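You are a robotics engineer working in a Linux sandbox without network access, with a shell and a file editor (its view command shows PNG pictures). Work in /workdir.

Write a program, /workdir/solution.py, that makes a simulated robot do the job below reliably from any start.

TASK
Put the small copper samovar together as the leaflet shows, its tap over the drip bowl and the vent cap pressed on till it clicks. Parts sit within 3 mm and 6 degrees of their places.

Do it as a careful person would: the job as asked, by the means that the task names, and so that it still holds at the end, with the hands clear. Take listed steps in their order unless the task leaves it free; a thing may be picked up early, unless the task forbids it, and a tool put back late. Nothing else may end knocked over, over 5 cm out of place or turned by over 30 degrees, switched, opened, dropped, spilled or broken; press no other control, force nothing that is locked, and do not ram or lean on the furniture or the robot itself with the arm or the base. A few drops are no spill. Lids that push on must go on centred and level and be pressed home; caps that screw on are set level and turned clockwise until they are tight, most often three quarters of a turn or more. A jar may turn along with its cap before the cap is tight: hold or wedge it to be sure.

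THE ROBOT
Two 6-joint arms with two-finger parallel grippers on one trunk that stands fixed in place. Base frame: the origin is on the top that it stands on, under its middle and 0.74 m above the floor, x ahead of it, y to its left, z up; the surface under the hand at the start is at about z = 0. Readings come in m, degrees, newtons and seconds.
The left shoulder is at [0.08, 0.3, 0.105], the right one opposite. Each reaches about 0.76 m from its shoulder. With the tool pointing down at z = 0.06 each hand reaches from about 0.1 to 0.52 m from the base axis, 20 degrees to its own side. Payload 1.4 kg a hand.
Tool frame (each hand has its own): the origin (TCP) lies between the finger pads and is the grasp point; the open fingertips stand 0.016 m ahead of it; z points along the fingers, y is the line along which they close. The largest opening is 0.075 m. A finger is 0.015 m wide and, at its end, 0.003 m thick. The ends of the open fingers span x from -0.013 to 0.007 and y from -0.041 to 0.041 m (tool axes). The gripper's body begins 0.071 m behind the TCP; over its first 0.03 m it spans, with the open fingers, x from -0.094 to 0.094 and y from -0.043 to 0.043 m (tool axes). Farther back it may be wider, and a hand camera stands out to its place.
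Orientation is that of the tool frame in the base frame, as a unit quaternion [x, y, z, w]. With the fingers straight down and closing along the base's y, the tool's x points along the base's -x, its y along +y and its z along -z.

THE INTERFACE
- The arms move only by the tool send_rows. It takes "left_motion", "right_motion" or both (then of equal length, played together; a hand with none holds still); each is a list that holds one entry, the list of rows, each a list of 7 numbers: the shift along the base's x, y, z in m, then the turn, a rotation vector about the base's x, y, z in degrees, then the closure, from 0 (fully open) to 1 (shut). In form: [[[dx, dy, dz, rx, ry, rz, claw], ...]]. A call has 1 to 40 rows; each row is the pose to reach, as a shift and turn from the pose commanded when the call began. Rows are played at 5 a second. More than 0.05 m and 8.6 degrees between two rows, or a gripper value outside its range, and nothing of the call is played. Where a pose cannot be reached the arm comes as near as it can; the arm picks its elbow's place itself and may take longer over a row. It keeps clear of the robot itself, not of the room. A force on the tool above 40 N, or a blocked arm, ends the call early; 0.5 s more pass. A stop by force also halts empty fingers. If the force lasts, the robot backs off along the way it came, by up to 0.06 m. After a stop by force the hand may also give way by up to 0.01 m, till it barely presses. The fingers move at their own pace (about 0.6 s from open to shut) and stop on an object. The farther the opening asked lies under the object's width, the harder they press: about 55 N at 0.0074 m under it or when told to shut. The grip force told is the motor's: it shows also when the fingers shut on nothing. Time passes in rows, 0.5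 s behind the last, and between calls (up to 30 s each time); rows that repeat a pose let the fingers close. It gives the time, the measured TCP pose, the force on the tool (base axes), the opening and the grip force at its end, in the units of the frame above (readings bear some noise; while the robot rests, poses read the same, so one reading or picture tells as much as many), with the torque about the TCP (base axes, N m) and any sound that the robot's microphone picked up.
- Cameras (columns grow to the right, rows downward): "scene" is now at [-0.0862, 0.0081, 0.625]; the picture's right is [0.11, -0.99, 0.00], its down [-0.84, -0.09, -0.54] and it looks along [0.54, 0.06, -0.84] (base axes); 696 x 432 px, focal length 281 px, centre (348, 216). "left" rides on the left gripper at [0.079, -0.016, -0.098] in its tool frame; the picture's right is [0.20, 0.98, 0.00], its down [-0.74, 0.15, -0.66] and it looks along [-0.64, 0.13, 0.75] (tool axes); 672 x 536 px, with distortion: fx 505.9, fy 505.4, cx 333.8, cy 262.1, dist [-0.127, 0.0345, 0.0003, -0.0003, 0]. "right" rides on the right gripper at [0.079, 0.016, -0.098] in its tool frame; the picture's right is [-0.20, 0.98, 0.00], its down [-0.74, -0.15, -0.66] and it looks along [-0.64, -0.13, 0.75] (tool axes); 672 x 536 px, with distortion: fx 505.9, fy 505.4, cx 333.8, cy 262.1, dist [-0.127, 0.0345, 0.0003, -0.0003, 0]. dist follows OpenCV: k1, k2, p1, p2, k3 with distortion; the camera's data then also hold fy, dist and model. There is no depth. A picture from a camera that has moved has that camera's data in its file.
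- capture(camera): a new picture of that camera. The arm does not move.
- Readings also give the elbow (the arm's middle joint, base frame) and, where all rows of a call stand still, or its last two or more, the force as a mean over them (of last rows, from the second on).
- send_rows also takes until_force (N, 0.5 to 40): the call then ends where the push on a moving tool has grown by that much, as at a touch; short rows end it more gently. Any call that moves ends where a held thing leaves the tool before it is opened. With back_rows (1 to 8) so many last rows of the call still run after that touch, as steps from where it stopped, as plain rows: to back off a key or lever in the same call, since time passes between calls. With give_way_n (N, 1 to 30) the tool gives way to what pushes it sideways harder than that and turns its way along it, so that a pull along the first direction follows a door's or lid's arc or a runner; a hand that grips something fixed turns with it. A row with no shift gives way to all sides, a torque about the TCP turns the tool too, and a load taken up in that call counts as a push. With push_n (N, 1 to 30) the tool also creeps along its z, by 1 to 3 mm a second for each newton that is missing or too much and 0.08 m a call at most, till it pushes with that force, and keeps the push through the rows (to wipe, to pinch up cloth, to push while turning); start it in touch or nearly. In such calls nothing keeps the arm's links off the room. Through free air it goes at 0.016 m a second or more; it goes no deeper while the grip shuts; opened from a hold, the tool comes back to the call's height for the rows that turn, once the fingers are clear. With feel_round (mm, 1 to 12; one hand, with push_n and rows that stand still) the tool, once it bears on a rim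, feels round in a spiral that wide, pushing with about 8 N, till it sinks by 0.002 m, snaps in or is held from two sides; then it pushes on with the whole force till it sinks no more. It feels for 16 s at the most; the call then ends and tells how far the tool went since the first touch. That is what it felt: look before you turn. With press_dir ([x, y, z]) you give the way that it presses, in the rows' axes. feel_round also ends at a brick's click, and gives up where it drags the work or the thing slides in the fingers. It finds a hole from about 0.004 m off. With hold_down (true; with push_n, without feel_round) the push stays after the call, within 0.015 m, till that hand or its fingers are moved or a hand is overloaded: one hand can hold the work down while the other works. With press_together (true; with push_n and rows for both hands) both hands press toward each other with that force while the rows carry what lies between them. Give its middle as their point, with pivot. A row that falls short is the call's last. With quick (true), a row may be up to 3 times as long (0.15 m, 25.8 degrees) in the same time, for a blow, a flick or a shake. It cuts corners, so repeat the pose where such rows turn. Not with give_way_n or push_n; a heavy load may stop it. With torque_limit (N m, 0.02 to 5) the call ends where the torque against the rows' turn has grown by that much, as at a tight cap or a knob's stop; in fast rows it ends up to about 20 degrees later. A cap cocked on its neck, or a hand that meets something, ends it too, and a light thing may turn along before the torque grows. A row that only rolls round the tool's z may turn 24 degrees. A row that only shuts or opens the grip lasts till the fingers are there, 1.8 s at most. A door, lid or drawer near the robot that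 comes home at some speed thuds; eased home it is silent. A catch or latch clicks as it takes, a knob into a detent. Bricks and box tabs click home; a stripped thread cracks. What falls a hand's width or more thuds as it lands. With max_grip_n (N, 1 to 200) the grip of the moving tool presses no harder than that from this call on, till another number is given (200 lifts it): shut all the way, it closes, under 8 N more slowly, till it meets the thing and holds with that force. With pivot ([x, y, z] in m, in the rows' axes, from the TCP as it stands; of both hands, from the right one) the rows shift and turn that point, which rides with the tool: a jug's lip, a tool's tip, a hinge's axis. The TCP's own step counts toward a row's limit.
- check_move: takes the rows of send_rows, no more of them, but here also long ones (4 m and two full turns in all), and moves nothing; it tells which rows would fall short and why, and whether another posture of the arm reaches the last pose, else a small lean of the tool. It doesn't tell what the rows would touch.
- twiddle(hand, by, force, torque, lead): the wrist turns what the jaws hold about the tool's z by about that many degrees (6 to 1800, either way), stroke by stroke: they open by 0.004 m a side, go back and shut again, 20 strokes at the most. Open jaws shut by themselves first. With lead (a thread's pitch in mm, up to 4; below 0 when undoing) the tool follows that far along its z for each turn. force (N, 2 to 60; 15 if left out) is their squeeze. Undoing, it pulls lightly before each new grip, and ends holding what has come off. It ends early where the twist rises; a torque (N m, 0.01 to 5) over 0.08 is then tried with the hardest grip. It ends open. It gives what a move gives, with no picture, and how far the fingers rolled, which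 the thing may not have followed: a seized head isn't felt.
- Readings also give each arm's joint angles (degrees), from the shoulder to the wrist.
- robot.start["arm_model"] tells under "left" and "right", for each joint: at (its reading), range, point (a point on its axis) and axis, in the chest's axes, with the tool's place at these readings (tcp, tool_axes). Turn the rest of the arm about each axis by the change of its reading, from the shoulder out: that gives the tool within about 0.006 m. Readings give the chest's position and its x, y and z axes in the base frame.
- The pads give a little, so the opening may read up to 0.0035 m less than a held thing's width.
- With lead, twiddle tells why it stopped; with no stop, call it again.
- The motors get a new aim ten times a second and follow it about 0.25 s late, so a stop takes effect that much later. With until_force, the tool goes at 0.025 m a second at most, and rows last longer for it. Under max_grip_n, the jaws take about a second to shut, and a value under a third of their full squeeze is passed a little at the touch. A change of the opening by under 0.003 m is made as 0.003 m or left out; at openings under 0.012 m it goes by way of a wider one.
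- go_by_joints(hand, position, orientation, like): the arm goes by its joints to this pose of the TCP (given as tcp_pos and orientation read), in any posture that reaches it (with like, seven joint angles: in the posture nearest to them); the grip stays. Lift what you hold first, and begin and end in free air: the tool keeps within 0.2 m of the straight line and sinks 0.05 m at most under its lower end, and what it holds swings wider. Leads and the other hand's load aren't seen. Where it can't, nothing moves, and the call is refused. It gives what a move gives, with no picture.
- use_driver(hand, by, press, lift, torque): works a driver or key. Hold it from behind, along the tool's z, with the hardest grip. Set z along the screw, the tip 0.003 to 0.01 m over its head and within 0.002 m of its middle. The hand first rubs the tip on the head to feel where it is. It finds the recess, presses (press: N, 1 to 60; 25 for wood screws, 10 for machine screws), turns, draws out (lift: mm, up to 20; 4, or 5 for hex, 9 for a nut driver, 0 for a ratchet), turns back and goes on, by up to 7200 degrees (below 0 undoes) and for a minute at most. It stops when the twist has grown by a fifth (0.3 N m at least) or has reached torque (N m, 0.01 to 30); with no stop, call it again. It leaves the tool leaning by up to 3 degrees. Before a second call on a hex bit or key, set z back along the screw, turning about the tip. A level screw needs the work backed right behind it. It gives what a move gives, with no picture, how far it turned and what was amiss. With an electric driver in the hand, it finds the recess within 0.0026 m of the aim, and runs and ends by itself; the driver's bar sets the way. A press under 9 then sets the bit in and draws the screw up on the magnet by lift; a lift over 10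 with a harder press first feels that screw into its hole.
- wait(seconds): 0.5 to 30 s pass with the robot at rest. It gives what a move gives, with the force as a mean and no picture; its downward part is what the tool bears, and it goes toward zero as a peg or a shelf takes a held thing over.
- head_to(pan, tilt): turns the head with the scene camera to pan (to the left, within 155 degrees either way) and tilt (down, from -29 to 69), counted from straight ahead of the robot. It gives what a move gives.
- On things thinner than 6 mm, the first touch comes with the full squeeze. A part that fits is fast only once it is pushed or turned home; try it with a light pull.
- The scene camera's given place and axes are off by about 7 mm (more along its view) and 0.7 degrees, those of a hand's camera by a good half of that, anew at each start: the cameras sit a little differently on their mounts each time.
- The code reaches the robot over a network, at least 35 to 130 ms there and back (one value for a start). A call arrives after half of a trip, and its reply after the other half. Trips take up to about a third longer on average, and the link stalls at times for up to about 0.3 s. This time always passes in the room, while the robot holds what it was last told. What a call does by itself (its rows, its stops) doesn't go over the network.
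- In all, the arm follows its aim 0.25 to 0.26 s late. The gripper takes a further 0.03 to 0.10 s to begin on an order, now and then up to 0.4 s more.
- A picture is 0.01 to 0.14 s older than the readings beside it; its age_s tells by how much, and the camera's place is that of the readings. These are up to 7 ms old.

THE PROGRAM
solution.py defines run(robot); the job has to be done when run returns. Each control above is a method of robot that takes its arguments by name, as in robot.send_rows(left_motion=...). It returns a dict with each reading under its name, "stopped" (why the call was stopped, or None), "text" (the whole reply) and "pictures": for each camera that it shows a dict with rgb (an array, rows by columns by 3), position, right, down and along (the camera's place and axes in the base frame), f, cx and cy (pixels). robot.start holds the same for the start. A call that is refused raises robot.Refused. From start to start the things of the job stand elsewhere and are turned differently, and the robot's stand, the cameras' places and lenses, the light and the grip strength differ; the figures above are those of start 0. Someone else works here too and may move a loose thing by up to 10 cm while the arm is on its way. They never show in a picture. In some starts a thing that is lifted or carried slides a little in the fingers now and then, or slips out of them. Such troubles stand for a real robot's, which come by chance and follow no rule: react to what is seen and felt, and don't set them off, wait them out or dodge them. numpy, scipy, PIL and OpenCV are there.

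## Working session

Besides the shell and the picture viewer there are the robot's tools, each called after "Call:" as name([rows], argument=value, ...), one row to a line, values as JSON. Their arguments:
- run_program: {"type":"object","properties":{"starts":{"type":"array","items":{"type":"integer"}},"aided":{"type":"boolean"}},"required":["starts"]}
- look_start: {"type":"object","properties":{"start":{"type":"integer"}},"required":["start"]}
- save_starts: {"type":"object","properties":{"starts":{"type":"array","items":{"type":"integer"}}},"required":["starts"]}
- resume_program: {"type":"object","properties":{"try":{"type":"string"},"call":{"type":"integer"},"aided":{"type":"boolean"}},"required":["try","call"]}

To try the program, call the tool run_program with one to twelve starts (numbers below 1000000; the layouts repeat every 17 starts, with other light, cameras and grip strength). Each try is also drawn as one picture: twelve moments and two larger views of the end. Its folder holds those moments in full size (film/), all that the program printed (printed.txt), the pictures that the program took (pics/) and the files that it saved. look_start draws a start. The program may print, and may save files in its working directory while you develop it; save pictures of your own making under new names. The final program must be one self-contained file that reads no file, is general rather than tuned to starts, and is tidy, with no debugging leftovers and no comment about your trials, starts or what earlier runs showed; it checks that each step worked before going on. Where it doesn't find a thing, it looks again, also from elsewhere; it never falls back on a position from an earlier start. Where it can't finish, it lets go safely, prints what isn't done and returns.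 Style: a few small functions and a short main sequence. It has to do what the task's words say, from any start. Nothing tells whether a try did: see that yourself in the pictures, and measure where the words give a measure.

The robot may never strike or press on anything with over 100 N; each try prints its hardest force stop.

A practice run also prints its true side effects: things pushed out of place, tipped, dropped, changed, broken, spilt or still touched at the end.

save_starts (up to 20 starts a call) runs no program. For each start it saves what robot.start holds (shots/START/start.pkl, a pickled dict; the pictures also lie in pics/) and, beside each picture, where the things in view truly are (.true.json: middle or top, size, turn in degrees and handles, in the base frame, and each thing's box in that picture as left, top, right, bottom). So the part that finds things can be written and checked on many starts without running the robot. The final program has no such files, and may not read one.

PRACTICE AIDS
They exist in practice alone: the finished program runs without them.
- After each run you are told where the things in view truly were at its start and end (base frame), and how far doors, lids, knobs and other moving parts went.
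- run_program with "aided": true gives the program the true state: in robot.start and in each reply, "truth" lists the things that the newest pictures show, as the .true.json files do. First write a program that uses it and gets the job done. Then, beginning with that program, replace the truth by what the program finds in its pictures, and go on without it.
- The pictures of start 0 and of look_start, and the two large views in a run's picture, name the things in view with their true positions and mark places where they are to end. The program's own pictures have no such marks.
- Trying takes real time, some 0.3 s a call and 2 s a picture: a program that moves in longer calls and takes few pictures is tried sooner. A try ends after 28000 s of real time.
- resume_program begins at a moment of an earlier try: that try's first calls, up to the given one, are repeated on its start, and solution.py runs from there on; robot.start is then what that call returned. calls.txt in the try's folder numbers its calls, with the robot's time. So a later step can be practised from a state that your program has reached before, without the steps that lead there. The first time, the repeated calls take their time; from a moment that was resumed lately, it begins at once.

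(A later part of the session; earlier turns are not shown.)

View /workdir/pics/m0.png

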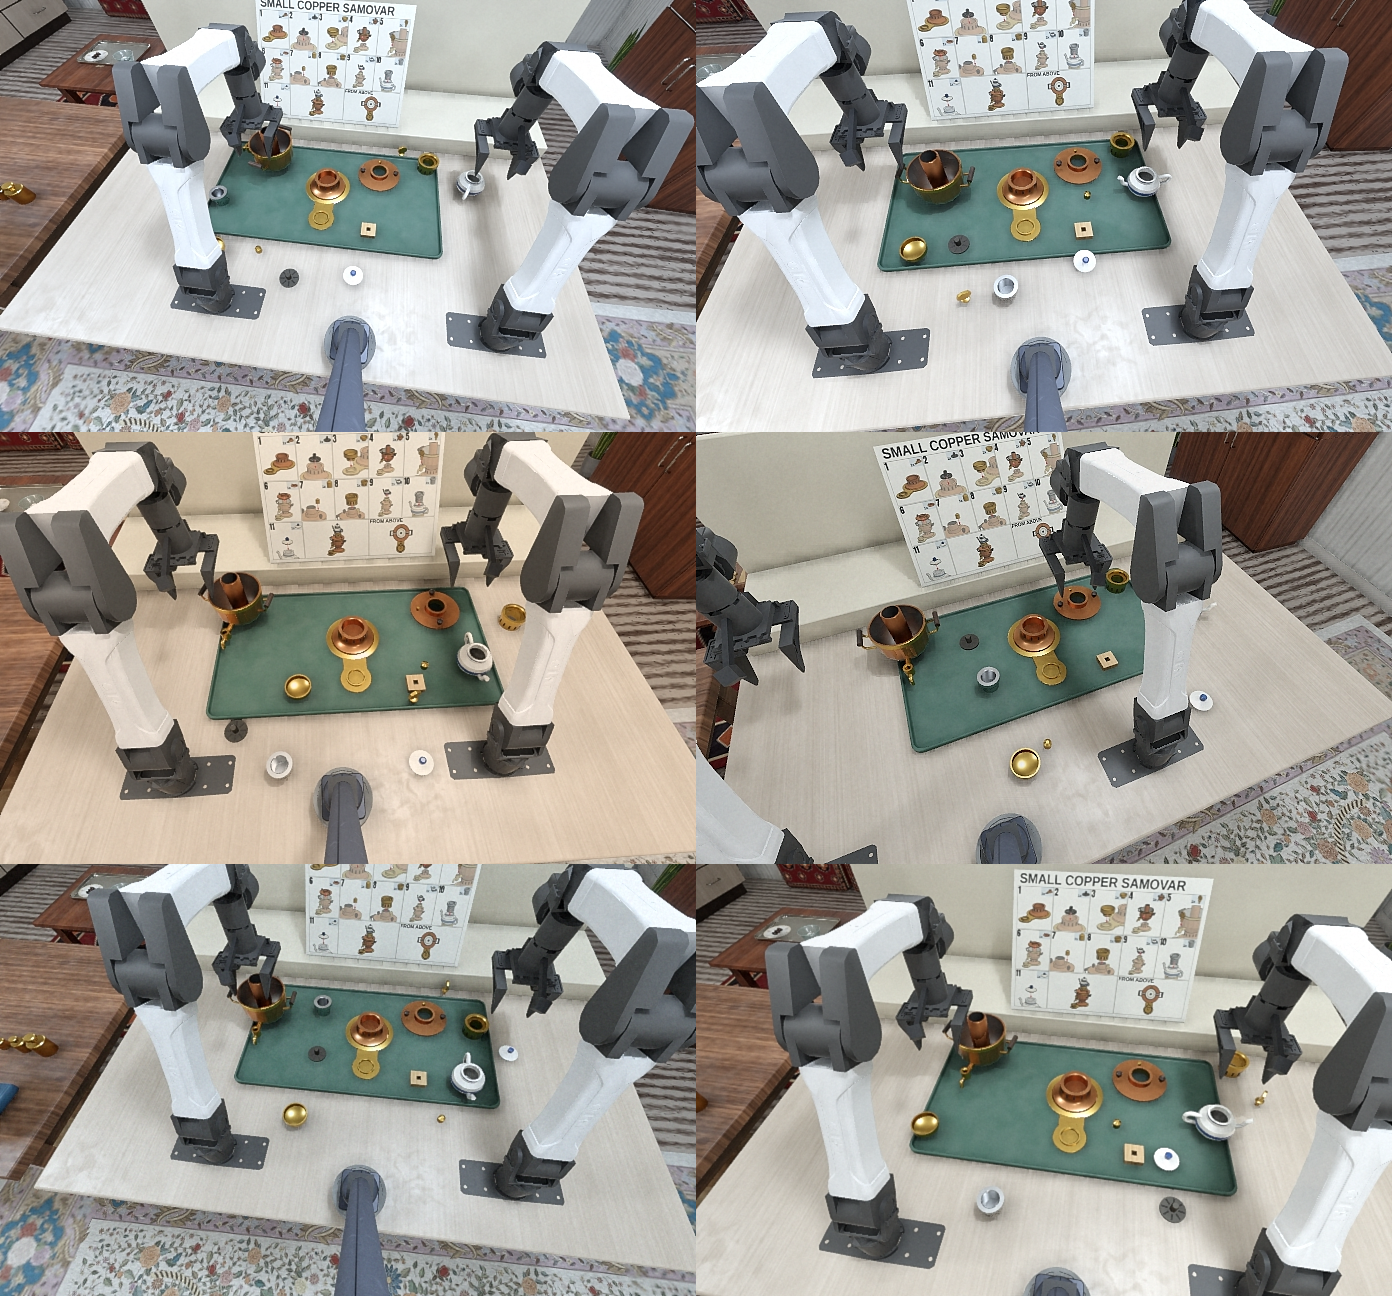

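View /workdir/pics/m1.png

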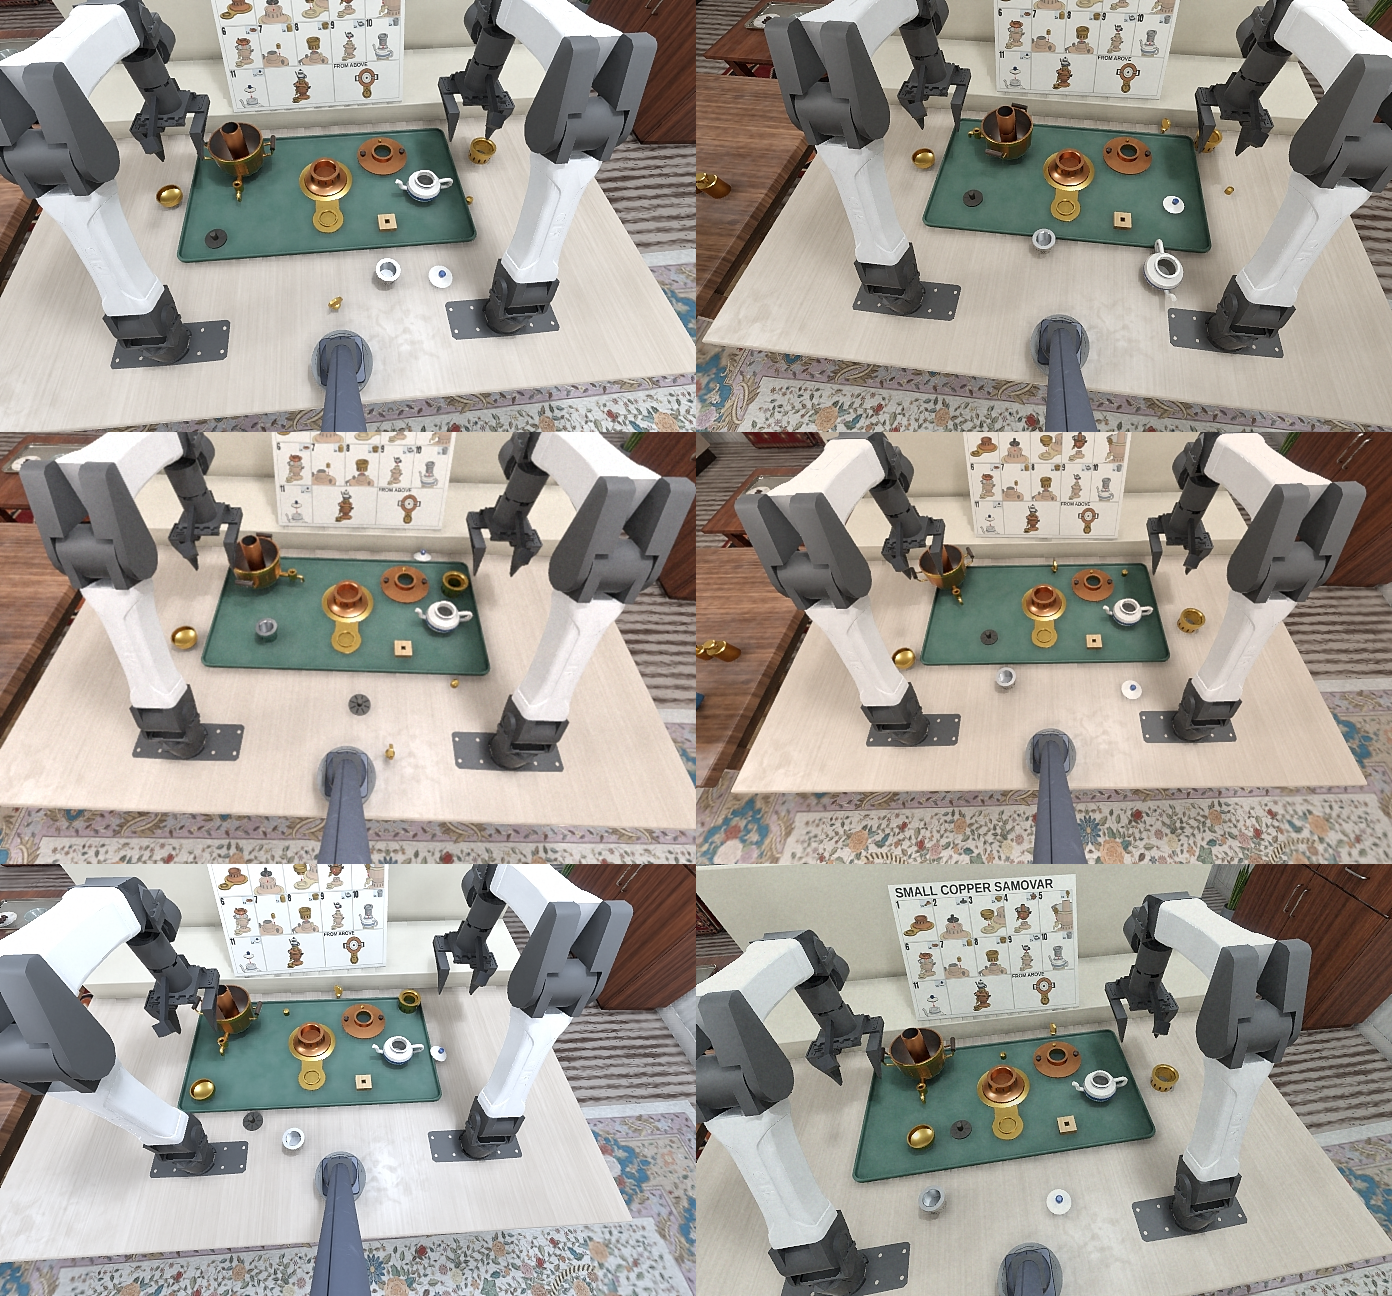

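View /workdir/pics/m2.png

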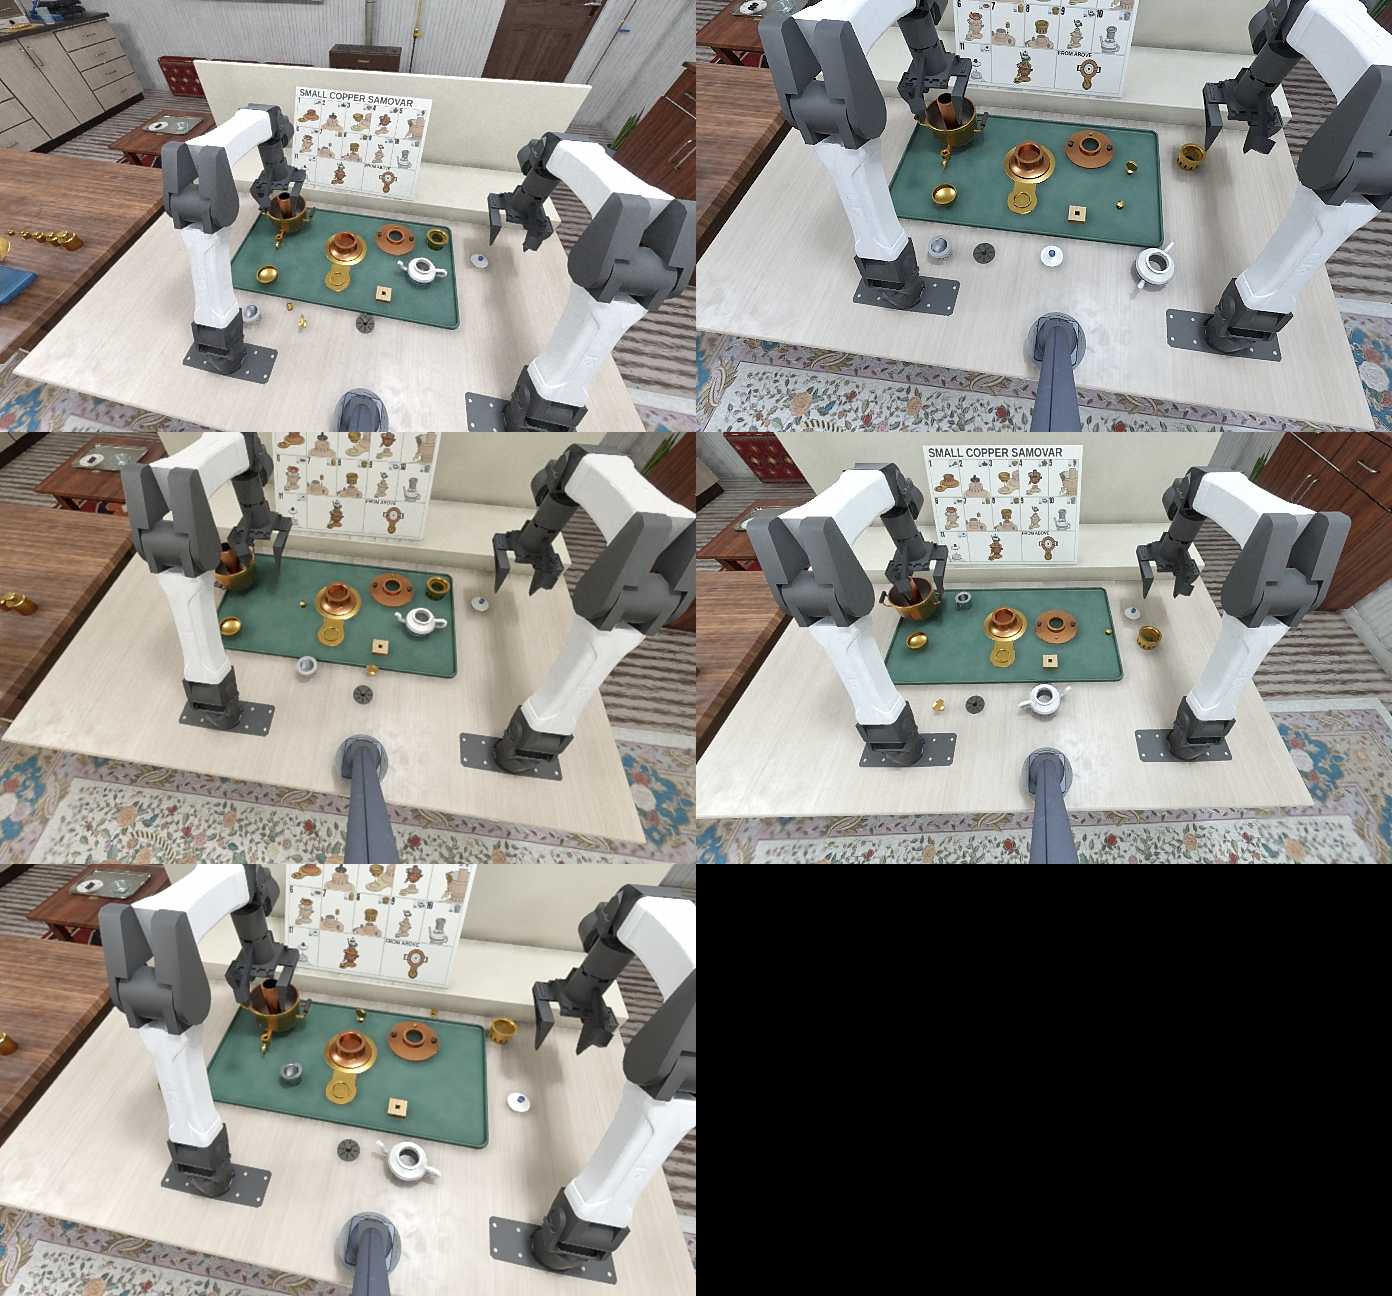

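```bash
mkdir -p /workdir/dev; cd /workdir; cat > dev/base0.py <<'E'
import numpy as np, pickle, json, time
from scipy.spatial.transform import Rotation as Rot

DOWN = np.diag([-1., 1., -1.])
def rz(d): return Rot.from_euler('z', d, degrees=True).as_matrix()
def ry(d): return Rot.from_euler('y', d, degrees=True).as_matrix()
def rx(d): return Rot.from_euler('x', d, degrees=True).as_matrix()

class Arm:
    def __init__(s, robot, side):
        s.robot, s.side = robot, side
        s.last = robot.start
        s.p, s.R = s.read()
        s.claw = 0.
    def read(s):
        return np.array(s.last[s.side+'_tcp_pos']), Rot.from_quat(s.last[s.side+'_orientation']).as_matrix()
    def go(s, p=None, R=None, claw=None, step=0.04, astep=8., hold=1, **kw):
        p = s.p if p is None else np.array(p, float)
        R = s.R if R is None else R
        if claw is not None: s.claw = claw
        d = p - s.p
        rv = Rot.from_matrix(R @ s.R.T).as_rotvec(degrees=True)
        n = max(1, int(np.ceil(max(np.linalg.norm(d)/step, np.linalg.norm(rv)/astep))))
        rows = [[*(d*k/n), *(rv*k/n), s.claw] for k in range(1, n+1)]
        rows += [rows[-1]]*hold
        rows = [[float(v) for v in r] for r in rows]
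        s.last = s.robot.send_rows(**{s.side+'_motion': [rows]}, **kw)
        s.p, s.R = p, R
        return s.last
E
cat dev/base0.py > solution.py; cat >> solution.py <<'E'

def run(robot):
    L, Rr = Arm(robot, 'left'), Arm(robot, 'right')
    t = {x['name']: x for x in robot.start['truth']} if isinstance(robot.start['truth'], list) else robot.start['truth']
    print(type(robot.start['truth']), robot.start.keys())
    r = L.go(L.p + [0, 0, .12]); print(r['text']); print(r.keys(), r['pictures'].keys())
    r = Rr.go(Rr.p + [0, 0, .12]); print(r['text'])
    for z, x in ((.33, .60), (.25, .55), (.17, .50)):
        for y in (.01, -.12):
            r = Rr.go([x, y, z], rz(12) @ ry(-35) @ DOWN); print(r['text'])
            r = robot.capture(camera='right'); print(r['text'])
    r = Rr.go([.4, -.3, .25], DOWN)
    for z, x in ((.33, .60), (.25, .55), (.17, .50)):
        for y in (.14,):
            r = L.go([x, y, z], rz(-12) @ ry(-35) @ DOWN); print(r['text'])
            r = robot.capture(camera='left')
E
```

```text
(no output)
```

Call:
run_program(starts=[1], aided=true)

```text
start 1: the program ran to its end; ended at 17 s after 21 calls; force stops 2, the hardest at 56 N; side effects: sv tank is still touched; picture: runs/002_start1/film.png
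truly, at the start (base frame, m): iron grate middle [0.264, 0.155, 0.018], turned 70.0 degrees; brass drip bowl middle [0.251, 0.243, 0.019], turned 138.0 degrees; copper samovar tank middle [0.432, 0.193, 0.07], turned 81.0 degrees; brass tap key middle [0.141, 0.135, 0.022], turned 115.0 degrees; copper samovar lid middle [0.46, -0.13, 0.02], turned -90.0 degrees; brass crown middle [0.506, -0.248, 0.024], turned 109.0 degrees; small white teapot middle [0.375, -0.27, 0.034], turned -90.0 degrees; steel tea infuser middle [0.149, 0.054, 0.02], turned 139.0 degrees; small teapot lid middle [0.198, -0.107, 0.016], turned -43.0 degrees; brass vent cap middle [0.365, -0.139, 0.015], turned -121.0 degrees; samovar foot middle [0.36, 0.01, 0.028], turned -90.0 degrees; green tray middle [0.38, 0.01, 0.01], turned -90.0 degrees; samovar leaflet middle [0.702, 0.021, 0.193], turned -89.0 degrees
truly, at the end (base frame, m): iron grate middle [0.264, 0.155, 0.018], turned 70.0 degrees; brass drip bowl middle [0.251, 0.243, 0.019], turned 138.0 degrees; copper samovar tank middle [0.414, 0.191, 0.079], turned 81.0 degrees; brass tap key middle [0.141, 0.135, 0.022], turned 115.0 degrees; copper samovar lid middle [0.46, -0.13, 0.02], turned -90.0 degrees; brass crown middle [0.506, -0.248, 0.024], turned 109.0 degrees; small white teapot middle [0.373, -0.253, 0.034], turned -86.0 degrees; steel tea infuser middle [0.149, 0.054, 0.02], turned 139.0 degrees; small teapot lid middle [0.198, -0.107, 0.016], turned -43.0 degrees; brass vent cap middle [0.365, -0.139, 0.015], turned -121.0 degrees; samovar foot middle [0.36, 0.01, 0.028], turned -90.0 degrees; green tray middle [0.38, 0.01, 0.01], turned -90.0 degrees; samovar leaflet middle [0.702, 0.021, 0.193], turned -89.0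 degrees
 (row 3: joint 4 at its end (1 is at the shoulder); short by 0.011 m and 1.0 degrees)
right_tcp_pos: [0.2876, -0.5559, 0.1118]
right_orientation: [0.032, 0.992, -0.022, -0.117]
right_contact_force: [-4.9, 4.8, -1.7]
right_torque: [-0.01, -0.13, -0.09]
right_opening: 0.075
right_gripper_force: 0.0
right_joint angles: [-39.3, 31.9, 0.0, 70.3, 87.1, 100.1, -34.8]
right_elbow: [0.183, -0.401, 0.3289]
left joints allow a turn about the tool's z of: [120.0, -110.0]
chest position: [-0.0, 0.0, 0.1052]
chest axes: [[1.0, 0.0, 0.0], [0.0, 1.0, 0.0], [0.0, 0.0, 1.0]]
head pan, tilt: [-4.9, 57.5]
stops so far: 1, the hardest at 56 N
clock: 15.7
left_tcp_pos: [0.4282, 0.236, 0.1022]
left_orientation: [0.038, 0.991, -0.017, 0.126]
left_contact_force: [7.2, 0.0, 1.5]
left_torque: [-0.03, 0.11, -0.01]
left_opening: 0.075
left_gripper_force: 0.1
left_joint angles: [9.2, 18.4, 0.0, 87.5, 59.5, 89.9, 4.9]
left_elbow: [0.1619, 0.2829, 0.3549]
right_tcp_pos: [0.2877, -0.5559, 0.1118]
right_orientation: [0.032, 0.992, -0.022, -0.117]
right_contact_force: [-5.8, 4.6, -1.2]
right_torque: [0.0, -0.09, -0.08]
right_opening: 0.075
right_gripper_force: 0.0
right_joint angles: [-39.3, 31.9, 0.0, 70.3, 87.1, 100.2, -34.8]
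right_elbow: [0.183, -0.401, 0.3289]
left joints allow a turn about the tool's z of: [130.0, -110.0]
chest position: [-0.0, 0.0, 0.1052]
chest axes: [[1.0, 0.0, 0.0], [0.0, 1.0, 0.0], [0.0, 0.0, 1.0]]
head pan, tilt: [-4.9, 57.5]
stops so far: 1, the hardest at 56 N
clock: 16.8
left_tcp_pos: [0.4202, 0.2368, 0.0951]
left_orientation: [0.036, 0.988, -0.02, 0.146]
left_contact_force: [4.7, 0.7, 5.2]
left_torque: [-0.13, 0.03, 0.06]
left_opening: 0.075
left_gripper_force: 0.1
left_joint angles: [9.3, 14.5, 0.0, 94.5, 54.1, 89.9, 5.1]
left_elbow: [0.1449, 0.286, 0.3611]
right_tcp_pos: [0.2877, -0.556, 0.112]
right_orientation: [0.033, 0.992, -0.022, -0.117]
right_contact_force: [-0.4, 0.5, 0.6]
right_torque: [-0.01, 0.01, -0.04]
right_opening: 0.075
right_gripper_force: 0.1
right_joint angles: [-39.3, 31.8, 0.0, 70.3, 87.0, 100.1, -34.7]
right_elbow: [0.183, -0.401, 0.3289]
left joints allow a turn about the tool's z of: [130.0, -110.0]
chest position: [-0.0, 0.0, 0.1052]
chest axes: [[1.0, -0.0002, 0.0001], [0.0002, 1.0, 0.0], [-0.0001, 0.0, 1.0]]
head pan, tilt: [-4.9, 57.5]
stops so far: 2, the hardest at 56 N
stopped in row 3 (left hand): the force on the tool passed its limit at 42 N (the readings are from after the stop); the commanded pose is now the measured one
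```

```bash
cd /workdir; ls runs/002_start1 runs/002_start1/*/; cat runs/002_start1/calls.txt | cut -c1-250; grep -v -E "^(left|right)_(torque|opening|gripper|elbow|contact)|chest|head" runs/002_start1/printed.txt | head -70 | cut -c1-400
```

```text
runs/002_start1:
calls.txt
film
film.png
pics
printed.txt
solution.py

runs/002_start1/film/:
00_0s.png
01_0s.png
02_6s.png
03_6s.png
04_6s.png
05_11s.png
06_11s.png
07_17s.png
08_17s.png
09_17s.png
10_17s.png
11_17s.png

runs/002_start1/pics/:
000_left.json
000_left.png
000_right.json
000_right.png
000_scene.json
000_scene.png
004_right.json
004_right.png
006_right.json
006_right.png
009_right.json
009_right.png
011_right.json
011_right.png
013_right.json
013_right.png
016_right.json
016_right.png
019_left.json
019_left.png
021_left.json
021_left.png
024_left.json
024_left.png
1 0.8 s send_rows
2 1.6 s send_rows
3 2.6 s send_rows
4 2.6 s capture
5 4.2 s send_rows
6 4.3 s capture
7 6.1 s send_rows
8 6.2 s capture
9 7.7 s send_rows
10 7.8 s capture
11 9.8 s send_rows
12 9.9 s capture
13 11.4 s send_rows
14 11.5 s capture
15 12.9 s send_rows
16 14.1 s send_rows
17 14.2 s capture
18 15.7 s send_rows
19 15.8 s capture
20 16.8 s send_rows
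21 16.9 s capture
clock: 0.8
left_tcp_pos: [0.4031, 0.2965, 0.1554]
left_orientation: [-0.004, 1.0, -0.005, 0.016]
left_joint angles: [0.2, 25.4, 0.0, 66.2, 86.6, 89.4, 0.7]
left hand out of reach, approached as far as the arm can: row 1 (row 1: joint 4 at its end (1 is at the shoulder); short by 0.013 m and 0.0 degrees)
right_tcp_pos: [0.3999, -0.2972, 0.1305]
right_orientation: [0.005, 1.0, 0.003, 0.004]
right_joint angles: [0.2, 24.8, 0.0, 72.9, 81.8, 89.6, 0.8]
left joints allow a turn about the tool's z of: [120.0, -120.0]
clock: 1.6
left_tcp_pos: [0.4001, 0.2968, 0.1558]
left_orientation: [-0.004, 1.0, -0.005, 0.01]
left_joint angles: [0.2, 25.4, 0.0, 66.2, 87.4, 89.4, 0.7]
right_tcp_pos: [0.4022, -0.2976, 0.1554]
right_orientation: [0.006, 1.0, 0.003, 0.016]
right_joint angles: [0.1, 25.1, 0.0, 66.6, 86.6, 89.6, 0.8]
right hand out of reach, approached as far as the arm can: row 1 (row 1: joint 4 at its end (1 is at the shoulder); short by 0.014 m and 0.0 degrees)
right joints allow a turn about the tool's z of: [120.0, -120.0]
clock: 2.6
left_tcp_pos: [0.4, 0.2969, 0.1558]
left_orientation: [-0.005, 1.0, -0.005, 0.01]
left_joint angles: [0.1, 25.4, 0.0, 66.2, 87.4, 89.4, 0.7]
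right_tcp_pos: [0.4324, -0.2447, 0.1706]
right_orientation: [-0.02, 0.998, 0.011, 0.062]
right_joint angles: [7.6, 29.7, 0.0, 55.6, 87.6, 89.6, 5.4]
right hand out of reach, approached as far as the arm can: row 2 (row 2: joint 4 at its end (1 is at the shoulder); short by 0.015 m and 1.0 degrees)
right joints allow a turn about the tool's z of: [110.0, -130.0]
taken
clock: 4.2
left_tcp_pos: [0.4, 0.2969, 0.1558]
left_orientation: [-0.005, 1.0, -0.005, 0.01]
left_joint angles: [0.1, 25.4, 0.0, 66.2, 87.4, 89.4, 0.7]
right_tcp_pos: [0.4329, -0.3773, 0.1673]
right_orientation: [-0.006, 0.998, 0.004, 0.063]
right_joint angles: [-11.2, 30.7, 0.0, 54.7, 87.6, 88.2, -11.7]
right joints allow a turn about the tool's z of: [130.0, -110.0]
taken
clock: 6.1
left_tcp_pos: [0.4, 0.297, 0.1558]
left_orientation: [-0.005, 1.0, -0.005, 0.009]
left_joint angles: [0.1, 25.4, 0.0, 66.2, 87.4, 89.4, 0.7]
right_tcp_pos: [0.3776, -0.247, 0.0886]
right_orientation: [-0.018, 0.998, 0.01, 0.053]
right_joint angles: [8.4, 15.1, 0.0, 95.0, 63.8, 89.5, 6.3]
right joints allow a turn about the tool's z of: [110.0, -130.0]
taken
clock: 7.7
left_tcp_pos: [0.4001, 0.297, 0.1558]
left_orientation: [-0.005, 1.0, -0.005, 0.009]
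left_joint angles: [0.1, 25.4, 0.0, 66.2, 87.4, 89.4, 0.7]
right_tcp_pos: [0.3794, -0.3792, 0.0875]
right_orientation: [-0.005, 0.998, 0.003, 0.063]
right_joint angles: [-13.1, 15.8, 0.0, 94.2, 63.1, 88.0, -13.6]
right joints allow a turn about the tool's z of: [140.0, -100.0]
taken
clock: 9.8
left_tcp_pos: [0.4002, 0.2967, 0.1558]
left_orientation: [-0.004, 1.0, -0.005, 0.01]
left_joint angles: [0.2, 25.4, 0.0, 66.2, 87.3, 89.4, 0.7]
right_tcp_pos: [0.3538, -0.3181, 0.0623]
right_orientation: [-0.031, 0.997, -0.005, 0.07]
right_joint angles: [-2.6, 8.5, 0.0, 109.0, 54.4, 89.9, -6.2]
right joints allow a turn about the tool's z of: [130.0, -110.0]
stops so far: 1, the hardest at 56 N
stopped in row 5 (right hand): the force on the tool passed its limit at 56 N (the readings are from after the stop); the commanded pose is now the measured one
taken
clock: 11.4
left_tcp_pos: [0.4002, 0.2967, 0.1558]
left_orientation: [-0.004, 1.0, -0.005, 0.01]
left_joint angles: [0.2, 25.4, 0.0, 66.2, 87.3, 89.4, 0.7]
```

View /workdir/runs/002_start1/film.png

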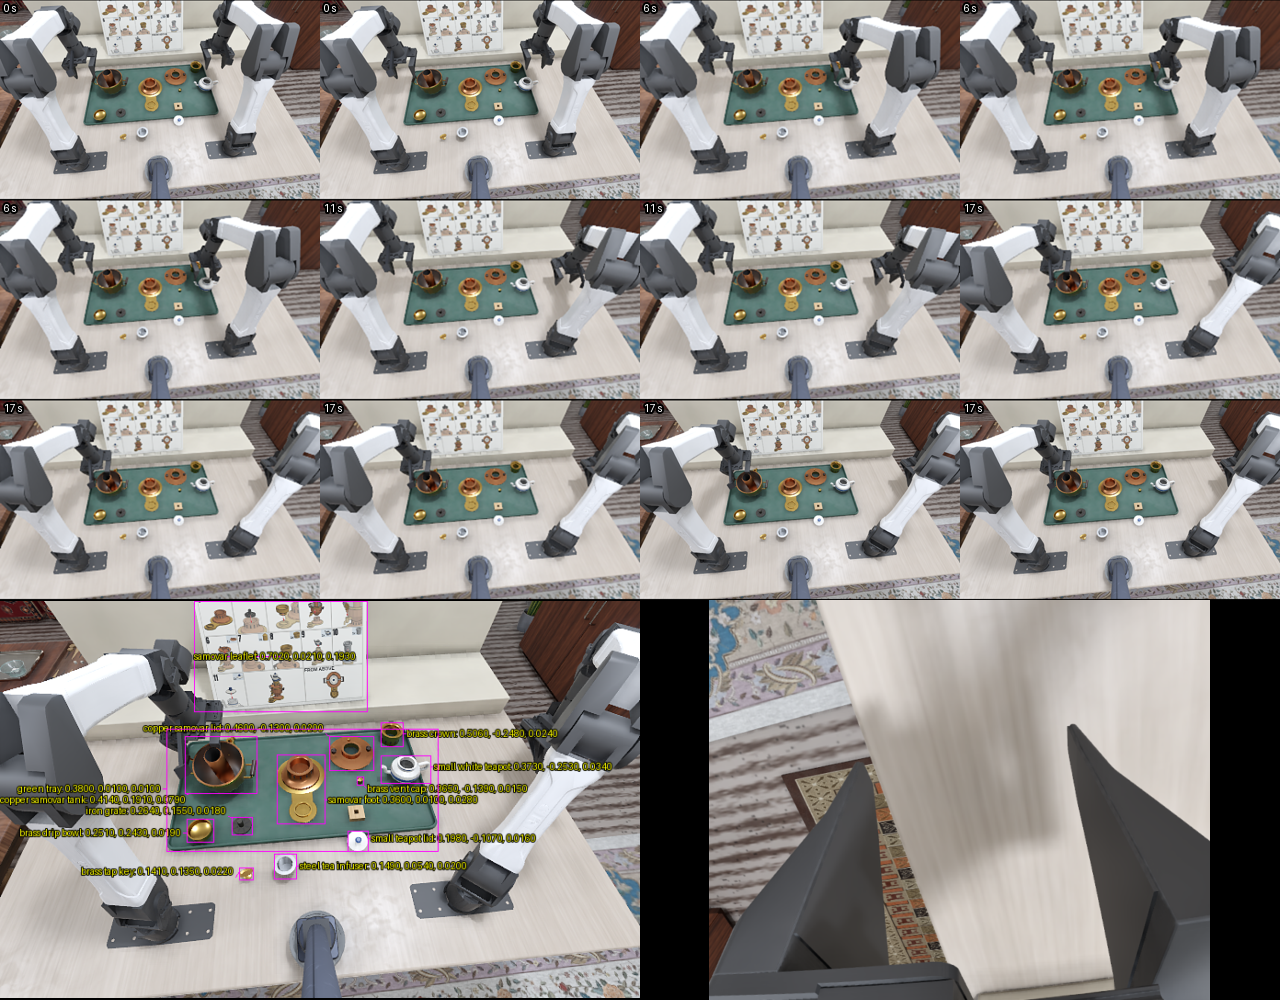

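```bash
cd /workdir; cat > dev/kin.py <<'E'
import numpy as np, pickle, json, time
from scipy.spatial.transform import Rotation as Rot

DOWN = np.diag([-1., 1., -1.])
def rot(axis, deg):
    return Rot.from_rotvec(np.asarray(axis, float) * np.radians(deg)).as_matrix()
def rx(d): return rot([1, 0, 0], d)
def ry(d): return rot([0, 1, 0], d)
def rz(d): return rot([0, 0, 1], d)
def rotvec(R): return Rot.from_matrix(R).as_rotvec()
def orient(yaw, pitch=0., roll=0.):
    """fingers down, leaned forward by pitch, heading yaw, rolled about own z"""
    return rz(yaw) @ ry(-pitch) @ DOWN @ rz(roll)

class Chain:
    def __init__(s, start, side):
        m = start['arm_model'][side]
        use = [i for i in range(7) if np.linalg.norm(m['axis'][i]) > .5]
        s.use = use
        chest = np.array(start['chest position'])
        s.at = np.array(m['at'])[use]
        s.lo, s.hi = np.array(m['range'])[use].T
        s.pt = np.array(m['point'])[use] + chest
        s.ax = np.array(m['axis'])[use]
        s.ax /= np.linalg.norm(s.ax, axis=1)[:, None]
        s.p0 = np.array(m['tcp']) + chest
        s.R0 = Rot.from_matrix(np.array(m['tool_axes']).T).as_matrix()
    def fk(s, q, full=False):
        R, t = np.eye(3), np.zeros(3)
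        P, A = [], []
        for a, c, d in zip(s.ax, s.pt, np.radians(q - s.at)):
            P.append(R @ c + t); A.append(R @ a)
            K = np.array([[0, -a[2], a[1]], [a[2], 0, -a[0]], [-a[1], a[0], 0]])
            Q = np.eye(3) + np.sin(d) * K + (1 - np.cos(d)) * K @ K
            t = t + R @ (c - Q @ c); R = R @ Q
        p = R @ s.p0 + t
        return (p, R @ s.R0, np.array(P), np.array(A)) if full else (p, R @ s.R0)
    def ik(s, p, R, q=None, n=40, clip=False):
        q = s.at.copy() if q is None else np.array(q, float)
        for _ in range(n):
            pp, RR, P, A = s.fk(q, True)
            e = np.r_[p - pp, .2 * rotvec(R @ RR.T)]
            if np.abs(e).max() < 2e-5: break
            J = np.r_[np.cross(A, pp - P).T, .2 * A.T]
            d = J.T @ np.linalg.solve(J @ J.T + 1e-5 * np.eye(6), e)
            q = q + np.degrees(d) * min(1, .5 / np.abs(d).max())
            if clip: q = np.clip(q, s.lo, s.hi)
        return q, np.linalg.norm(e)
    def margin(s, q): return np.minimum(q - s.lo, s.hi - q).min()
E
cat > dev/t1.py <<'E'
from kin import *
st=pickle.load(open('../shots/1/start.pkl','rb'))
for side in ('left','right'):
    print(st['arm_model'][side])
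c=Chain(st,'left'); cr=Chain(st,'right')
print(c.fk(np.array([9.2, 18.4, 87.5, 59.5, 89.9, 4.9]))[0],[0.4282, 0.236, 0.1022])
p,R=cr.fk(np.array([-39.3, 31.9, 70.3, 87.1, 100.1, -34.8]));print(p,[0.2876, -0.5559, 0.1118],Rot.from_matrix(R).as_quat())
# reach map in the arm's plane
for pitch in (-15,0,15,30,45,60,75,90):
    print('pitch',pitch)
    for z in (.35,.3,.25,.2,.15,.1,.05,.02):
        row=''
        for r in np.arange(.05,.75,.025):
            q,e=c.ik(np.array([.06+r,.3,z]),orient(0,pitch))
            row+='#' if e<1e-3 and c.margin(q)>1 else '.'
        print('  z=%.2f'%z,row)
print('        ',''.join('|' if i%4==2 else ' ' for i in range(28)))
E
cd dev; python3 t1.py
```

```text
{'at': [0.32, 24.79, 0.01, 73.11, 81.62, 89.44, 0.73], 'range': [[-148.0, 173.0], [-88.0, 118.0], [0.0, 0.0], [2.0, 175.0], [-88.0, 88.0], [2.0, 178.0], [-118.0, 118.0]], 'point': [[0.06, 0.3, -0.0409], [0.08, 0.2999, 0.0], [0.08, 0.2999, 0.0], [0.1907, 0.2992, 0.2397], [0.4416, 0.2978, 0.2655], [0.4817, 0.2976, 0.1918], [0.4425, 0.2975, 0.1562]], 'axis': [[0.0, 0.0, -1.0], [0.0057, 1.0, 0.0], [0.0, 0.0, 0.0], [0.0057, 1.0, 0.0], [0.0057, 1.0, 0.0], [1.0, -0.0057, 0.0083], [-0.0083, 0.0098, 0.9999]], 'slides': [False, False, False, False, False, False, False], 'tcp': [0.3996, 0.2959, 0.0248], 'tool_axes': [[-0.9999, -0.007, -0.0082], [-0.0069, 0.9999, -0.0098], [0.0083, -0.0098, -0.9999]]}
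{'at': [0.19, 24.79, 0.0, 72.94, 81.77, 89.61, 0.8], 'range': [[-148.0, 173.0], [-88.0, 118.0], [0.0, 0.0], [2.0, 175.0], [-88.0, 88.0], [2.0, 178.0], [-118.0, 118.0]], 'point': [[0.06, -0.3, -0.0409], [0.08, -0.2999, 0.0], [0.08, -0.2999, 0.0], [0.1907, -0.2995, 0.2397], [0.4416, -0.2987, 0.2662], [0.4817, -0.2986, 0.1926], [0.4425, -0.2985, 0.1569]], 'axis': [[0.0, 0.0, 1.0], [-0.0034, 1.0, 0.0], [0.0, 0.0, 0.0], [-0.0034, 1.0, 0.0], [-0.0034, 1.0, 0.0], [-1.0, -0.0034, -0.0088], [0.0088, 0.0069, -0.9999]], 'slides': [False, False, False, False, False, False, False], 'tcp': [0.3997, -0.2971, 0.0255], 'tool_axes': [[-0.9999, 0.0106, -0.0087], [0.0105, 0.9999, 0.007], [0.0088, 0.0069, -0.9999]]}
[0.4280877  0.23626089 0.10272378] [0.4282, 0.236, 0.1022]
[ 0.2877064  -0.55597014  0.11176857] [0.2876, -0.5559, 0.1118] [ 0.03182091  0.9923611  -0.02137502 -0.11726037]
pitch -15
  z=0.35 ............................
  z=0.30 ............................
  z=0.25 ............................
  z=0.20 ............................
  z=0.15 ............................
  z=0.10 ##########..................
  z=0.05 #############...............
  z=0.02 ##############..............
pitch 0
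  z=0.35 ............................
  z=0.30 ............................
  z=0.25 ............................
  z=0.20 ............................
  z=0.15 ...#########................
  z=0.10 ###############.............
  z=0.05 ################............
  z=0.02 #################...........
pitch 15
  z=0.35 ............................
  z=0.30 ............................
  z=0.25 ............................
  z=0.20 ....##########..............
  z=0.15 .################...........
  z=0.10 ##################..........
  z=0.05 ###################.........
  z=0.02 ####################........
pitch 30
  z=0.35 ............................
  z=0.30 ........####................
  z=0.25 ....#############...........
  z=0.20 ..#################.........
  z=0.15 .###################........
  z=0.10 #####################.......
  z=0.05 ######################......
  z=0.02 .#####################......
pitch 45
  z=0.35 ......#########.............
  z=0.30 ...###############..........
  z=0.25 ..##################........
  z=0.20 .#####################......
  z=0.15 #######################.....
  z=0.10 .#######################....
  z=0.05 ...######################...
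  z=0.02 ....#####################...
pitch 60
  z=0.35 ..##################........
  z=0.30 .#####################......
  z=0.25 ########################....
  z=0.20 #########################...
  z=0.15 ...#######################..
  z=0.10 .....######################.
  z=0.05 ......#####################.
  z=0.02 .........##################.
pitch 75
  z=0.35 #######################.....
  z=0.30 #########################...
  z=0.25 .#########################..
  z=0.20 ....#######################.
  z=0.15 ......######################
  z=0.10 .......#####################
  z=0.05 ...........#################
  z=0.02 ............################
pitch 90
  z=0.35 ##########################..
  z=0.30 ...########################.
  z=0.25 ......######################
  z=0.20 .......#####################
  z=0.15 ........####################
  z=0.10 ............################
  z=0.05 .................###########
  z=0.02 ...................#########
           |   |   |   |   |   |   | 
```

```bash
cd /workdir; cat > dev/arm0.py <<'E'

class Arm:
    def __init__(s, robot, side):
        s.robot, s.side = robot, side
        s.chain = Chain(robot.start, side)
        s.last = robot.start
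        s.p, s.R = s.read()
        s.q = s.joints()
        s.claw = 0.
        pic = robot.start['pictures'][side]
        s.cam_R = s.R.T @ np.array([pic['right'], pic['down'], pic['along']]).T
        s.cam_p = s.R.T @ (pic['position'] - s.p)
    def joints(s): return np.array(s.last[s.side + '_joint angles'])[s.chain.use]
    def read(s):
        return np.array(s.last[s.side+'_tcp_pos']), Rot.from_quat(s.last[s.side+'_orientation']).as_matrix()
    def play(s, poses, hold=1, **kw):
        poses = list(poses) + [poses[-1]] * hold
        for k in range(0, len(poses), 40):
            part = poses[k:k+40]
            rows = [[float(v) for v in (*(p - s.p), *np.degrees(rotvec(R @ s.R.T)), s.claw)] for p, R in part]
            s.last = s.robot.send_rows(**{s.side+'_motion': [rows]}, **kw)
            s.p, s.R = part[-1]
            if 'out of reach' in s.last['text'] or s.last['stopped']:
                print('NOTE', s.last['stopped'], [l for l in s.last['text'].split('\n') if 'reach' in l or 'stop' in l])
                s.p, s.R = s.read()
                break
        s.q = s.chain.ik(s.p, s.R, s.joints())[0]
        return s.last
    def line(s, p=None, R=None, claw=None, step=0.04, astep=8., **kw):
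        p = s.p if p is None else np.array(p, float)
        R = s.R if R is None else R
        if claw is not None: s.claw = claw
        d, rv = p - s.p, rotvec(R @ s.R.T)
        n = max(1, int(np.ceil(max(np.linalg.norm(d)/step, np.degrees(np.linalg.norm(rv))/astep))))
        return s.play([(s.p + d*k/n, Rot.from_rotvec(rv*k/n).as_matrix() @ s.R) for k in range(1, n+1)], **kw)
    def swing(s, p, R, **kw):
        q, e = s.chain.ik(np.array(p, float), R, s.q)
        if e > 1e-3 or s.chain.margin(q) < 1:
            print('UNREACHABLE', p, q.round(), e); return None
        n = 1
        while True:
            poses = [s.chain.fk(s.q + (q - s.q) * k / n) for k in range(n + 1)]
            if all(np.linalg.norm(a[0]-b[0]) < .04 and np.linalg.norm(rotvec(a[1] @ b[1].T)) < .13 for a, b in zip(poses, poses[1:])): break
            n += 1
        return s.play(poses[1:], **kw)
    def aim(s, target, dist, R, px=(0, -.25)):
        ray = s.cam_R @ np.array([px[0], px[1], 1.])
        return np.array(target) - R @ (s.cam_p + ray / np.linalg.norm(ray) * dist)
    def heading(s, p):
        d = np.array(p)[:2] - s.chain.pt[0][:2]
        return np.degrees(np.arctan2(d[1], d[0]))
E
cat dev/kin.py dev/arm0.py > solution.py; cat >> solution.py <<'E'

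def run(robot):
    L, Rr = Arm(robot, 'left'), Arm(robot, 'right')
    print(robot.start.keys())
    for a, sg in ((L, 1), (Rr, -1)):
        a.swing([.36, sg*.3, .27], orient(0, 40))
    c = np.array([.702, .021, .193]); up = np.array([.59, 0, .81])
    for a, sg in ((L, 1), (Rr, -1)):
        for v in (.09, 0, -.09):
            for u in ((.14, .03) if sg > 0 else (-.14, -.05)):
                t = c + up * v + [0, u, 0]
                R = orient(-sg * 15, 35)
                p = a.aim(t, .19, R, (0, -.2))
                r = a.swing(p, R, hold=2)
                print(p.round(3), a.read()[0], a.joints())
                r = robot.capture(camera=a.side)
        a.swing([.36, sg*.3, .27], orient(0, 40))
    print(r.keys(), r['truth'])
E
```

```text
(no output)
```

Call:
run_program(starts=[1], aided=true)

```text
start 1: the program ran to its end; ended at 7 s after 16 calls; force stops 0; side effects: none; picture: runs/003_start1/film.png
truly, at the start (base frame, m): iron grate middle [0.264, 0.155, 0.018], turned 70.0 degrees; brass drip bowl middle [0.251, 0.243, 0.019], turned 138.0 degrees; copper samovar tank middle [0.432, 0.193, 0.07], turned 81.0 degrees; brass tap key middle [0.141, 0.135, 0.022], turned 115.0 degrees; copper samovar lid middle [0.46, -0.13, 0.02], turned -90.0 degrees; brass crown middle [0.506, -0.248, 0.024], turned 109.0 degrees; small white teapot middle [0.375, -0.27, 0.034], turned -90.0 degrees; steel tea infuser middle [0.149, 0.054, 0.02], turned 139.0 degrees; small teapot lid middle [0.198, -0.107, 0.016], turned -43.0 degrees; brass vent cap middle [0.365, -0.139, 0.015], turned -121.0 degrees; samovar foot middle [0.36, 0.01, 0.028], turned -90.0 degrees; green tray middle [0.38, 0.01, 0.01], turned -90.0 degrees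; samovar leaflet middle [0.702, 0.021, 0.193], turned -89.0 degrees
truly, at the end (base frame, m): iron grate middle [0.264, 0.155, 0.018], turned 70.0 degrees; brass drip bowl middle [0.251, 0.243, 0.019], turned 138.0 degrees; copper samovar tank middle [0.432, 0.193, 0.07], turned 81.0 degrees; brass tap key middle [0.141, 0.135, 0.022], turned 115.0 degrees; copper samovar lid middle [0.46, -0.13, 0.02], turned -90.0 degrees; brass crown middle [0.506, -0.248, 0.024], turned 109.0 degrees; small white teapot middle [0.375, -0.27, 0.034], turned -90.0 degrees; steel tea infuser middle [0.149, 0.054, 0.02], turned 139.0 degrees; small teapot lid middle [0.198, -0.107, 0.016], turned -43.0 degrees; brass vent cap middle [0.365, -0.139, 0.015], turned -121.0 degrees; samovar foot middle [0.36, 0.01, 0.028], turned -90.0 degrees; green tray middle [0.38, 0.01, 0.01], turned -90.0 degrees
. 42. 55. 91.  1.] 0.07211847766948083
[ 0.653 -0.129  0.24 ] [ 0.3566 -0.2999  0.2694] [ -0.2 -13.6  88.5  65.9  89.7   0.3]
UNREACHABLE [ 0.65264633 -0.0392992   0.23960846] [ 25.  69. -15.  82.  95.   7.] 0.09601457940648017
[ 0.653 -0.039  0.24 ] [ 0.3566 -0.2999  0.2694] [ -0.2 -13.6  88.5  65.9  89.7   0.3]
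UNREACHABLE [ 0.59954633 -0.1292992   0.16670846] [ 18.  70. -12.  87.  92.   2.] 0.010685301129403989
[ 0.6   -0.129  0.167] [ 0.3566 -0.2999  0.2694] [ -0.2 -13.6  88.5  65.9  89.7   0.3]
UNREACHABLE [ 0.59954633 -0.0392992   0.16670846] [27. 65.  2. 78. 97. 10.] 0.045465276627897934
[ 0.6   -0.039  0.167] [ 0.3566 -0.2999  0.2694] [ -0.2 -13.6  88.5  65.9  89.7   0.3]
dict_keys(['stopped', 'text', 'taken', 'truth', 'pictures']) [{'name': 'iron grate', 'centre': [0.264, 0.155, 0.018], 'size': [0.046, 0.046, 0.023], 'yaw': 70.0, 'tilt': 0, 'foot_top_z': [0.006, 0.029]}, {'name': 'brass drip bowl', 'centre': [0.251, 0.243, 0.019], 'size': [0.056, 0.053, 0.026], 'yaw': 138.0, 'tilt': 0, 'foot_top_z': [0.006, 0.032]}, {'name': 'copper samovar tank', 'centre': [0.432, 0.193, 0.07], 'size': [0.17, 0.171, 0.128], 'yaw': 81.0, 'tilt': 0, 'foot_top_z': [0.006, 0.134]}, {'name': 'brass tap key', 'centre': [0.141, 0.135, 0.022], 'size': [0.029, 0.018, 0.044], 'yaw': 115.0, 'tilt': 0, 'foot_top_z': [0.0, 0.044]}, {'name': 'copper samovar lid', 'centre': [0.46, -0.13, 0.02], 'size': [0.12, 0.12, 0.027], 'yaw': -90.0, 'tilt': 0, 'foot_top_z': [0.006, 0.033]}, {'name': 'brass crown', 'centre': [0.506, -0.248, 0.024], 'size': [0.061, 0.061, 0.036], 'yaw': 109.0, 'tilt': 0, 'foot_top_z': [0.006, 0.042]}, {'name': 'small white teapot', 'centre': [0.375, -0.27, 0.034], 'size': [0.13, 0.074, 0.056], 'yaw': -90.0, 'tilt': 0, 'foot_top_z': [0.006, 0.062]}, {'name': 'steel tea infuser', 'centre': [0.149, 0.054, 0.02], 'size': [0.046, 0.046, 0.039], 'yaw': 139.0, 'tilt': 0, 'foot_top_z': [0.0, 0.039]}, {'name': 'small teapot lid', 'centre': [0.198, -0.107, 0.016], 'size': [0.046, 0.046, 0.026], 'yaw': -43.0, 'tilt': 17, 'foot_top_z': [-0.005, 0.038]}, {'name': 'brass vent cap', 'centre': [0.365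, -0.139, 0.015], 'size': [0.016, 0.016, 0.018], 'yaw': -121.0, 'tilt': 0, 'foot_top_z': [0.006, 0.024]}, {'name': 'samovar foot', 'centre': [0.36, 0.01, 0.028], 'size': [0.124, 0.204, 0.044], 'yaw': -90.0, 'tilt': 0, 'foot_top_z': [0.006, 0.05]}, {'name': 'green tray', 'centre': [0.38, 0.01, 0.01], 'size': [0.62, 0.33, 0.02], 'yaw': -90.0, 'tilt': 0, 'foot_top_z': [0.0, 0.02]}]
```

```bash
cd /workdir; cat dev/kin.py dev/arm0.py > solution.py; cat >> solution.py <<'E'

def run(robot):
    L, Rr = Arm(robot, 'left'), Arm(robot, 'right')
    for a, sg in ((L, 1), (Rr, -1)):
        a.swing([.36, sg*.3, .27], orient(0, 40))
    c = np.array([.702, .021, .193]); up = np.array([.59, 0, .81])
    for a, sg in ((L, 1), (Rr, -1)):
        for v in (.075, -.01, -.1):
            for u in ((.14, .03) if sg > 0 else (-.14, -.05)):
                t = c + up * v + [0, u, 0]
                best = None
                for d in (.19, .21, .23, .25, .27, .3):
                    for pitch in (40, 45, 50, 55):
                        R = orient(a.heading(t) - sg * 8, pitch)
                        p = a.aim(t, d, R, (0, -.27))
                        q, e = a.chain.ik(p, R, a.q)
                        gap = (p - c) @ [-.81, 0, .59]
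                        if best is None and e < 1e-3 and a.chain.margin(q) > 3 and gap > .05 and p[2] > .165: best = p, R, d, pitch
                if best is None: continue
                r = a.swing(best[0], best[1], hold=2)
                print(v, u, best[0].round(3), best[2:], a.read()[0], a.joints())
                r = robot.capture(camera=a.side)
        a.swing([.36, sg*.3, .27], orient(0, 40))
E
```

```text
(no output)
```

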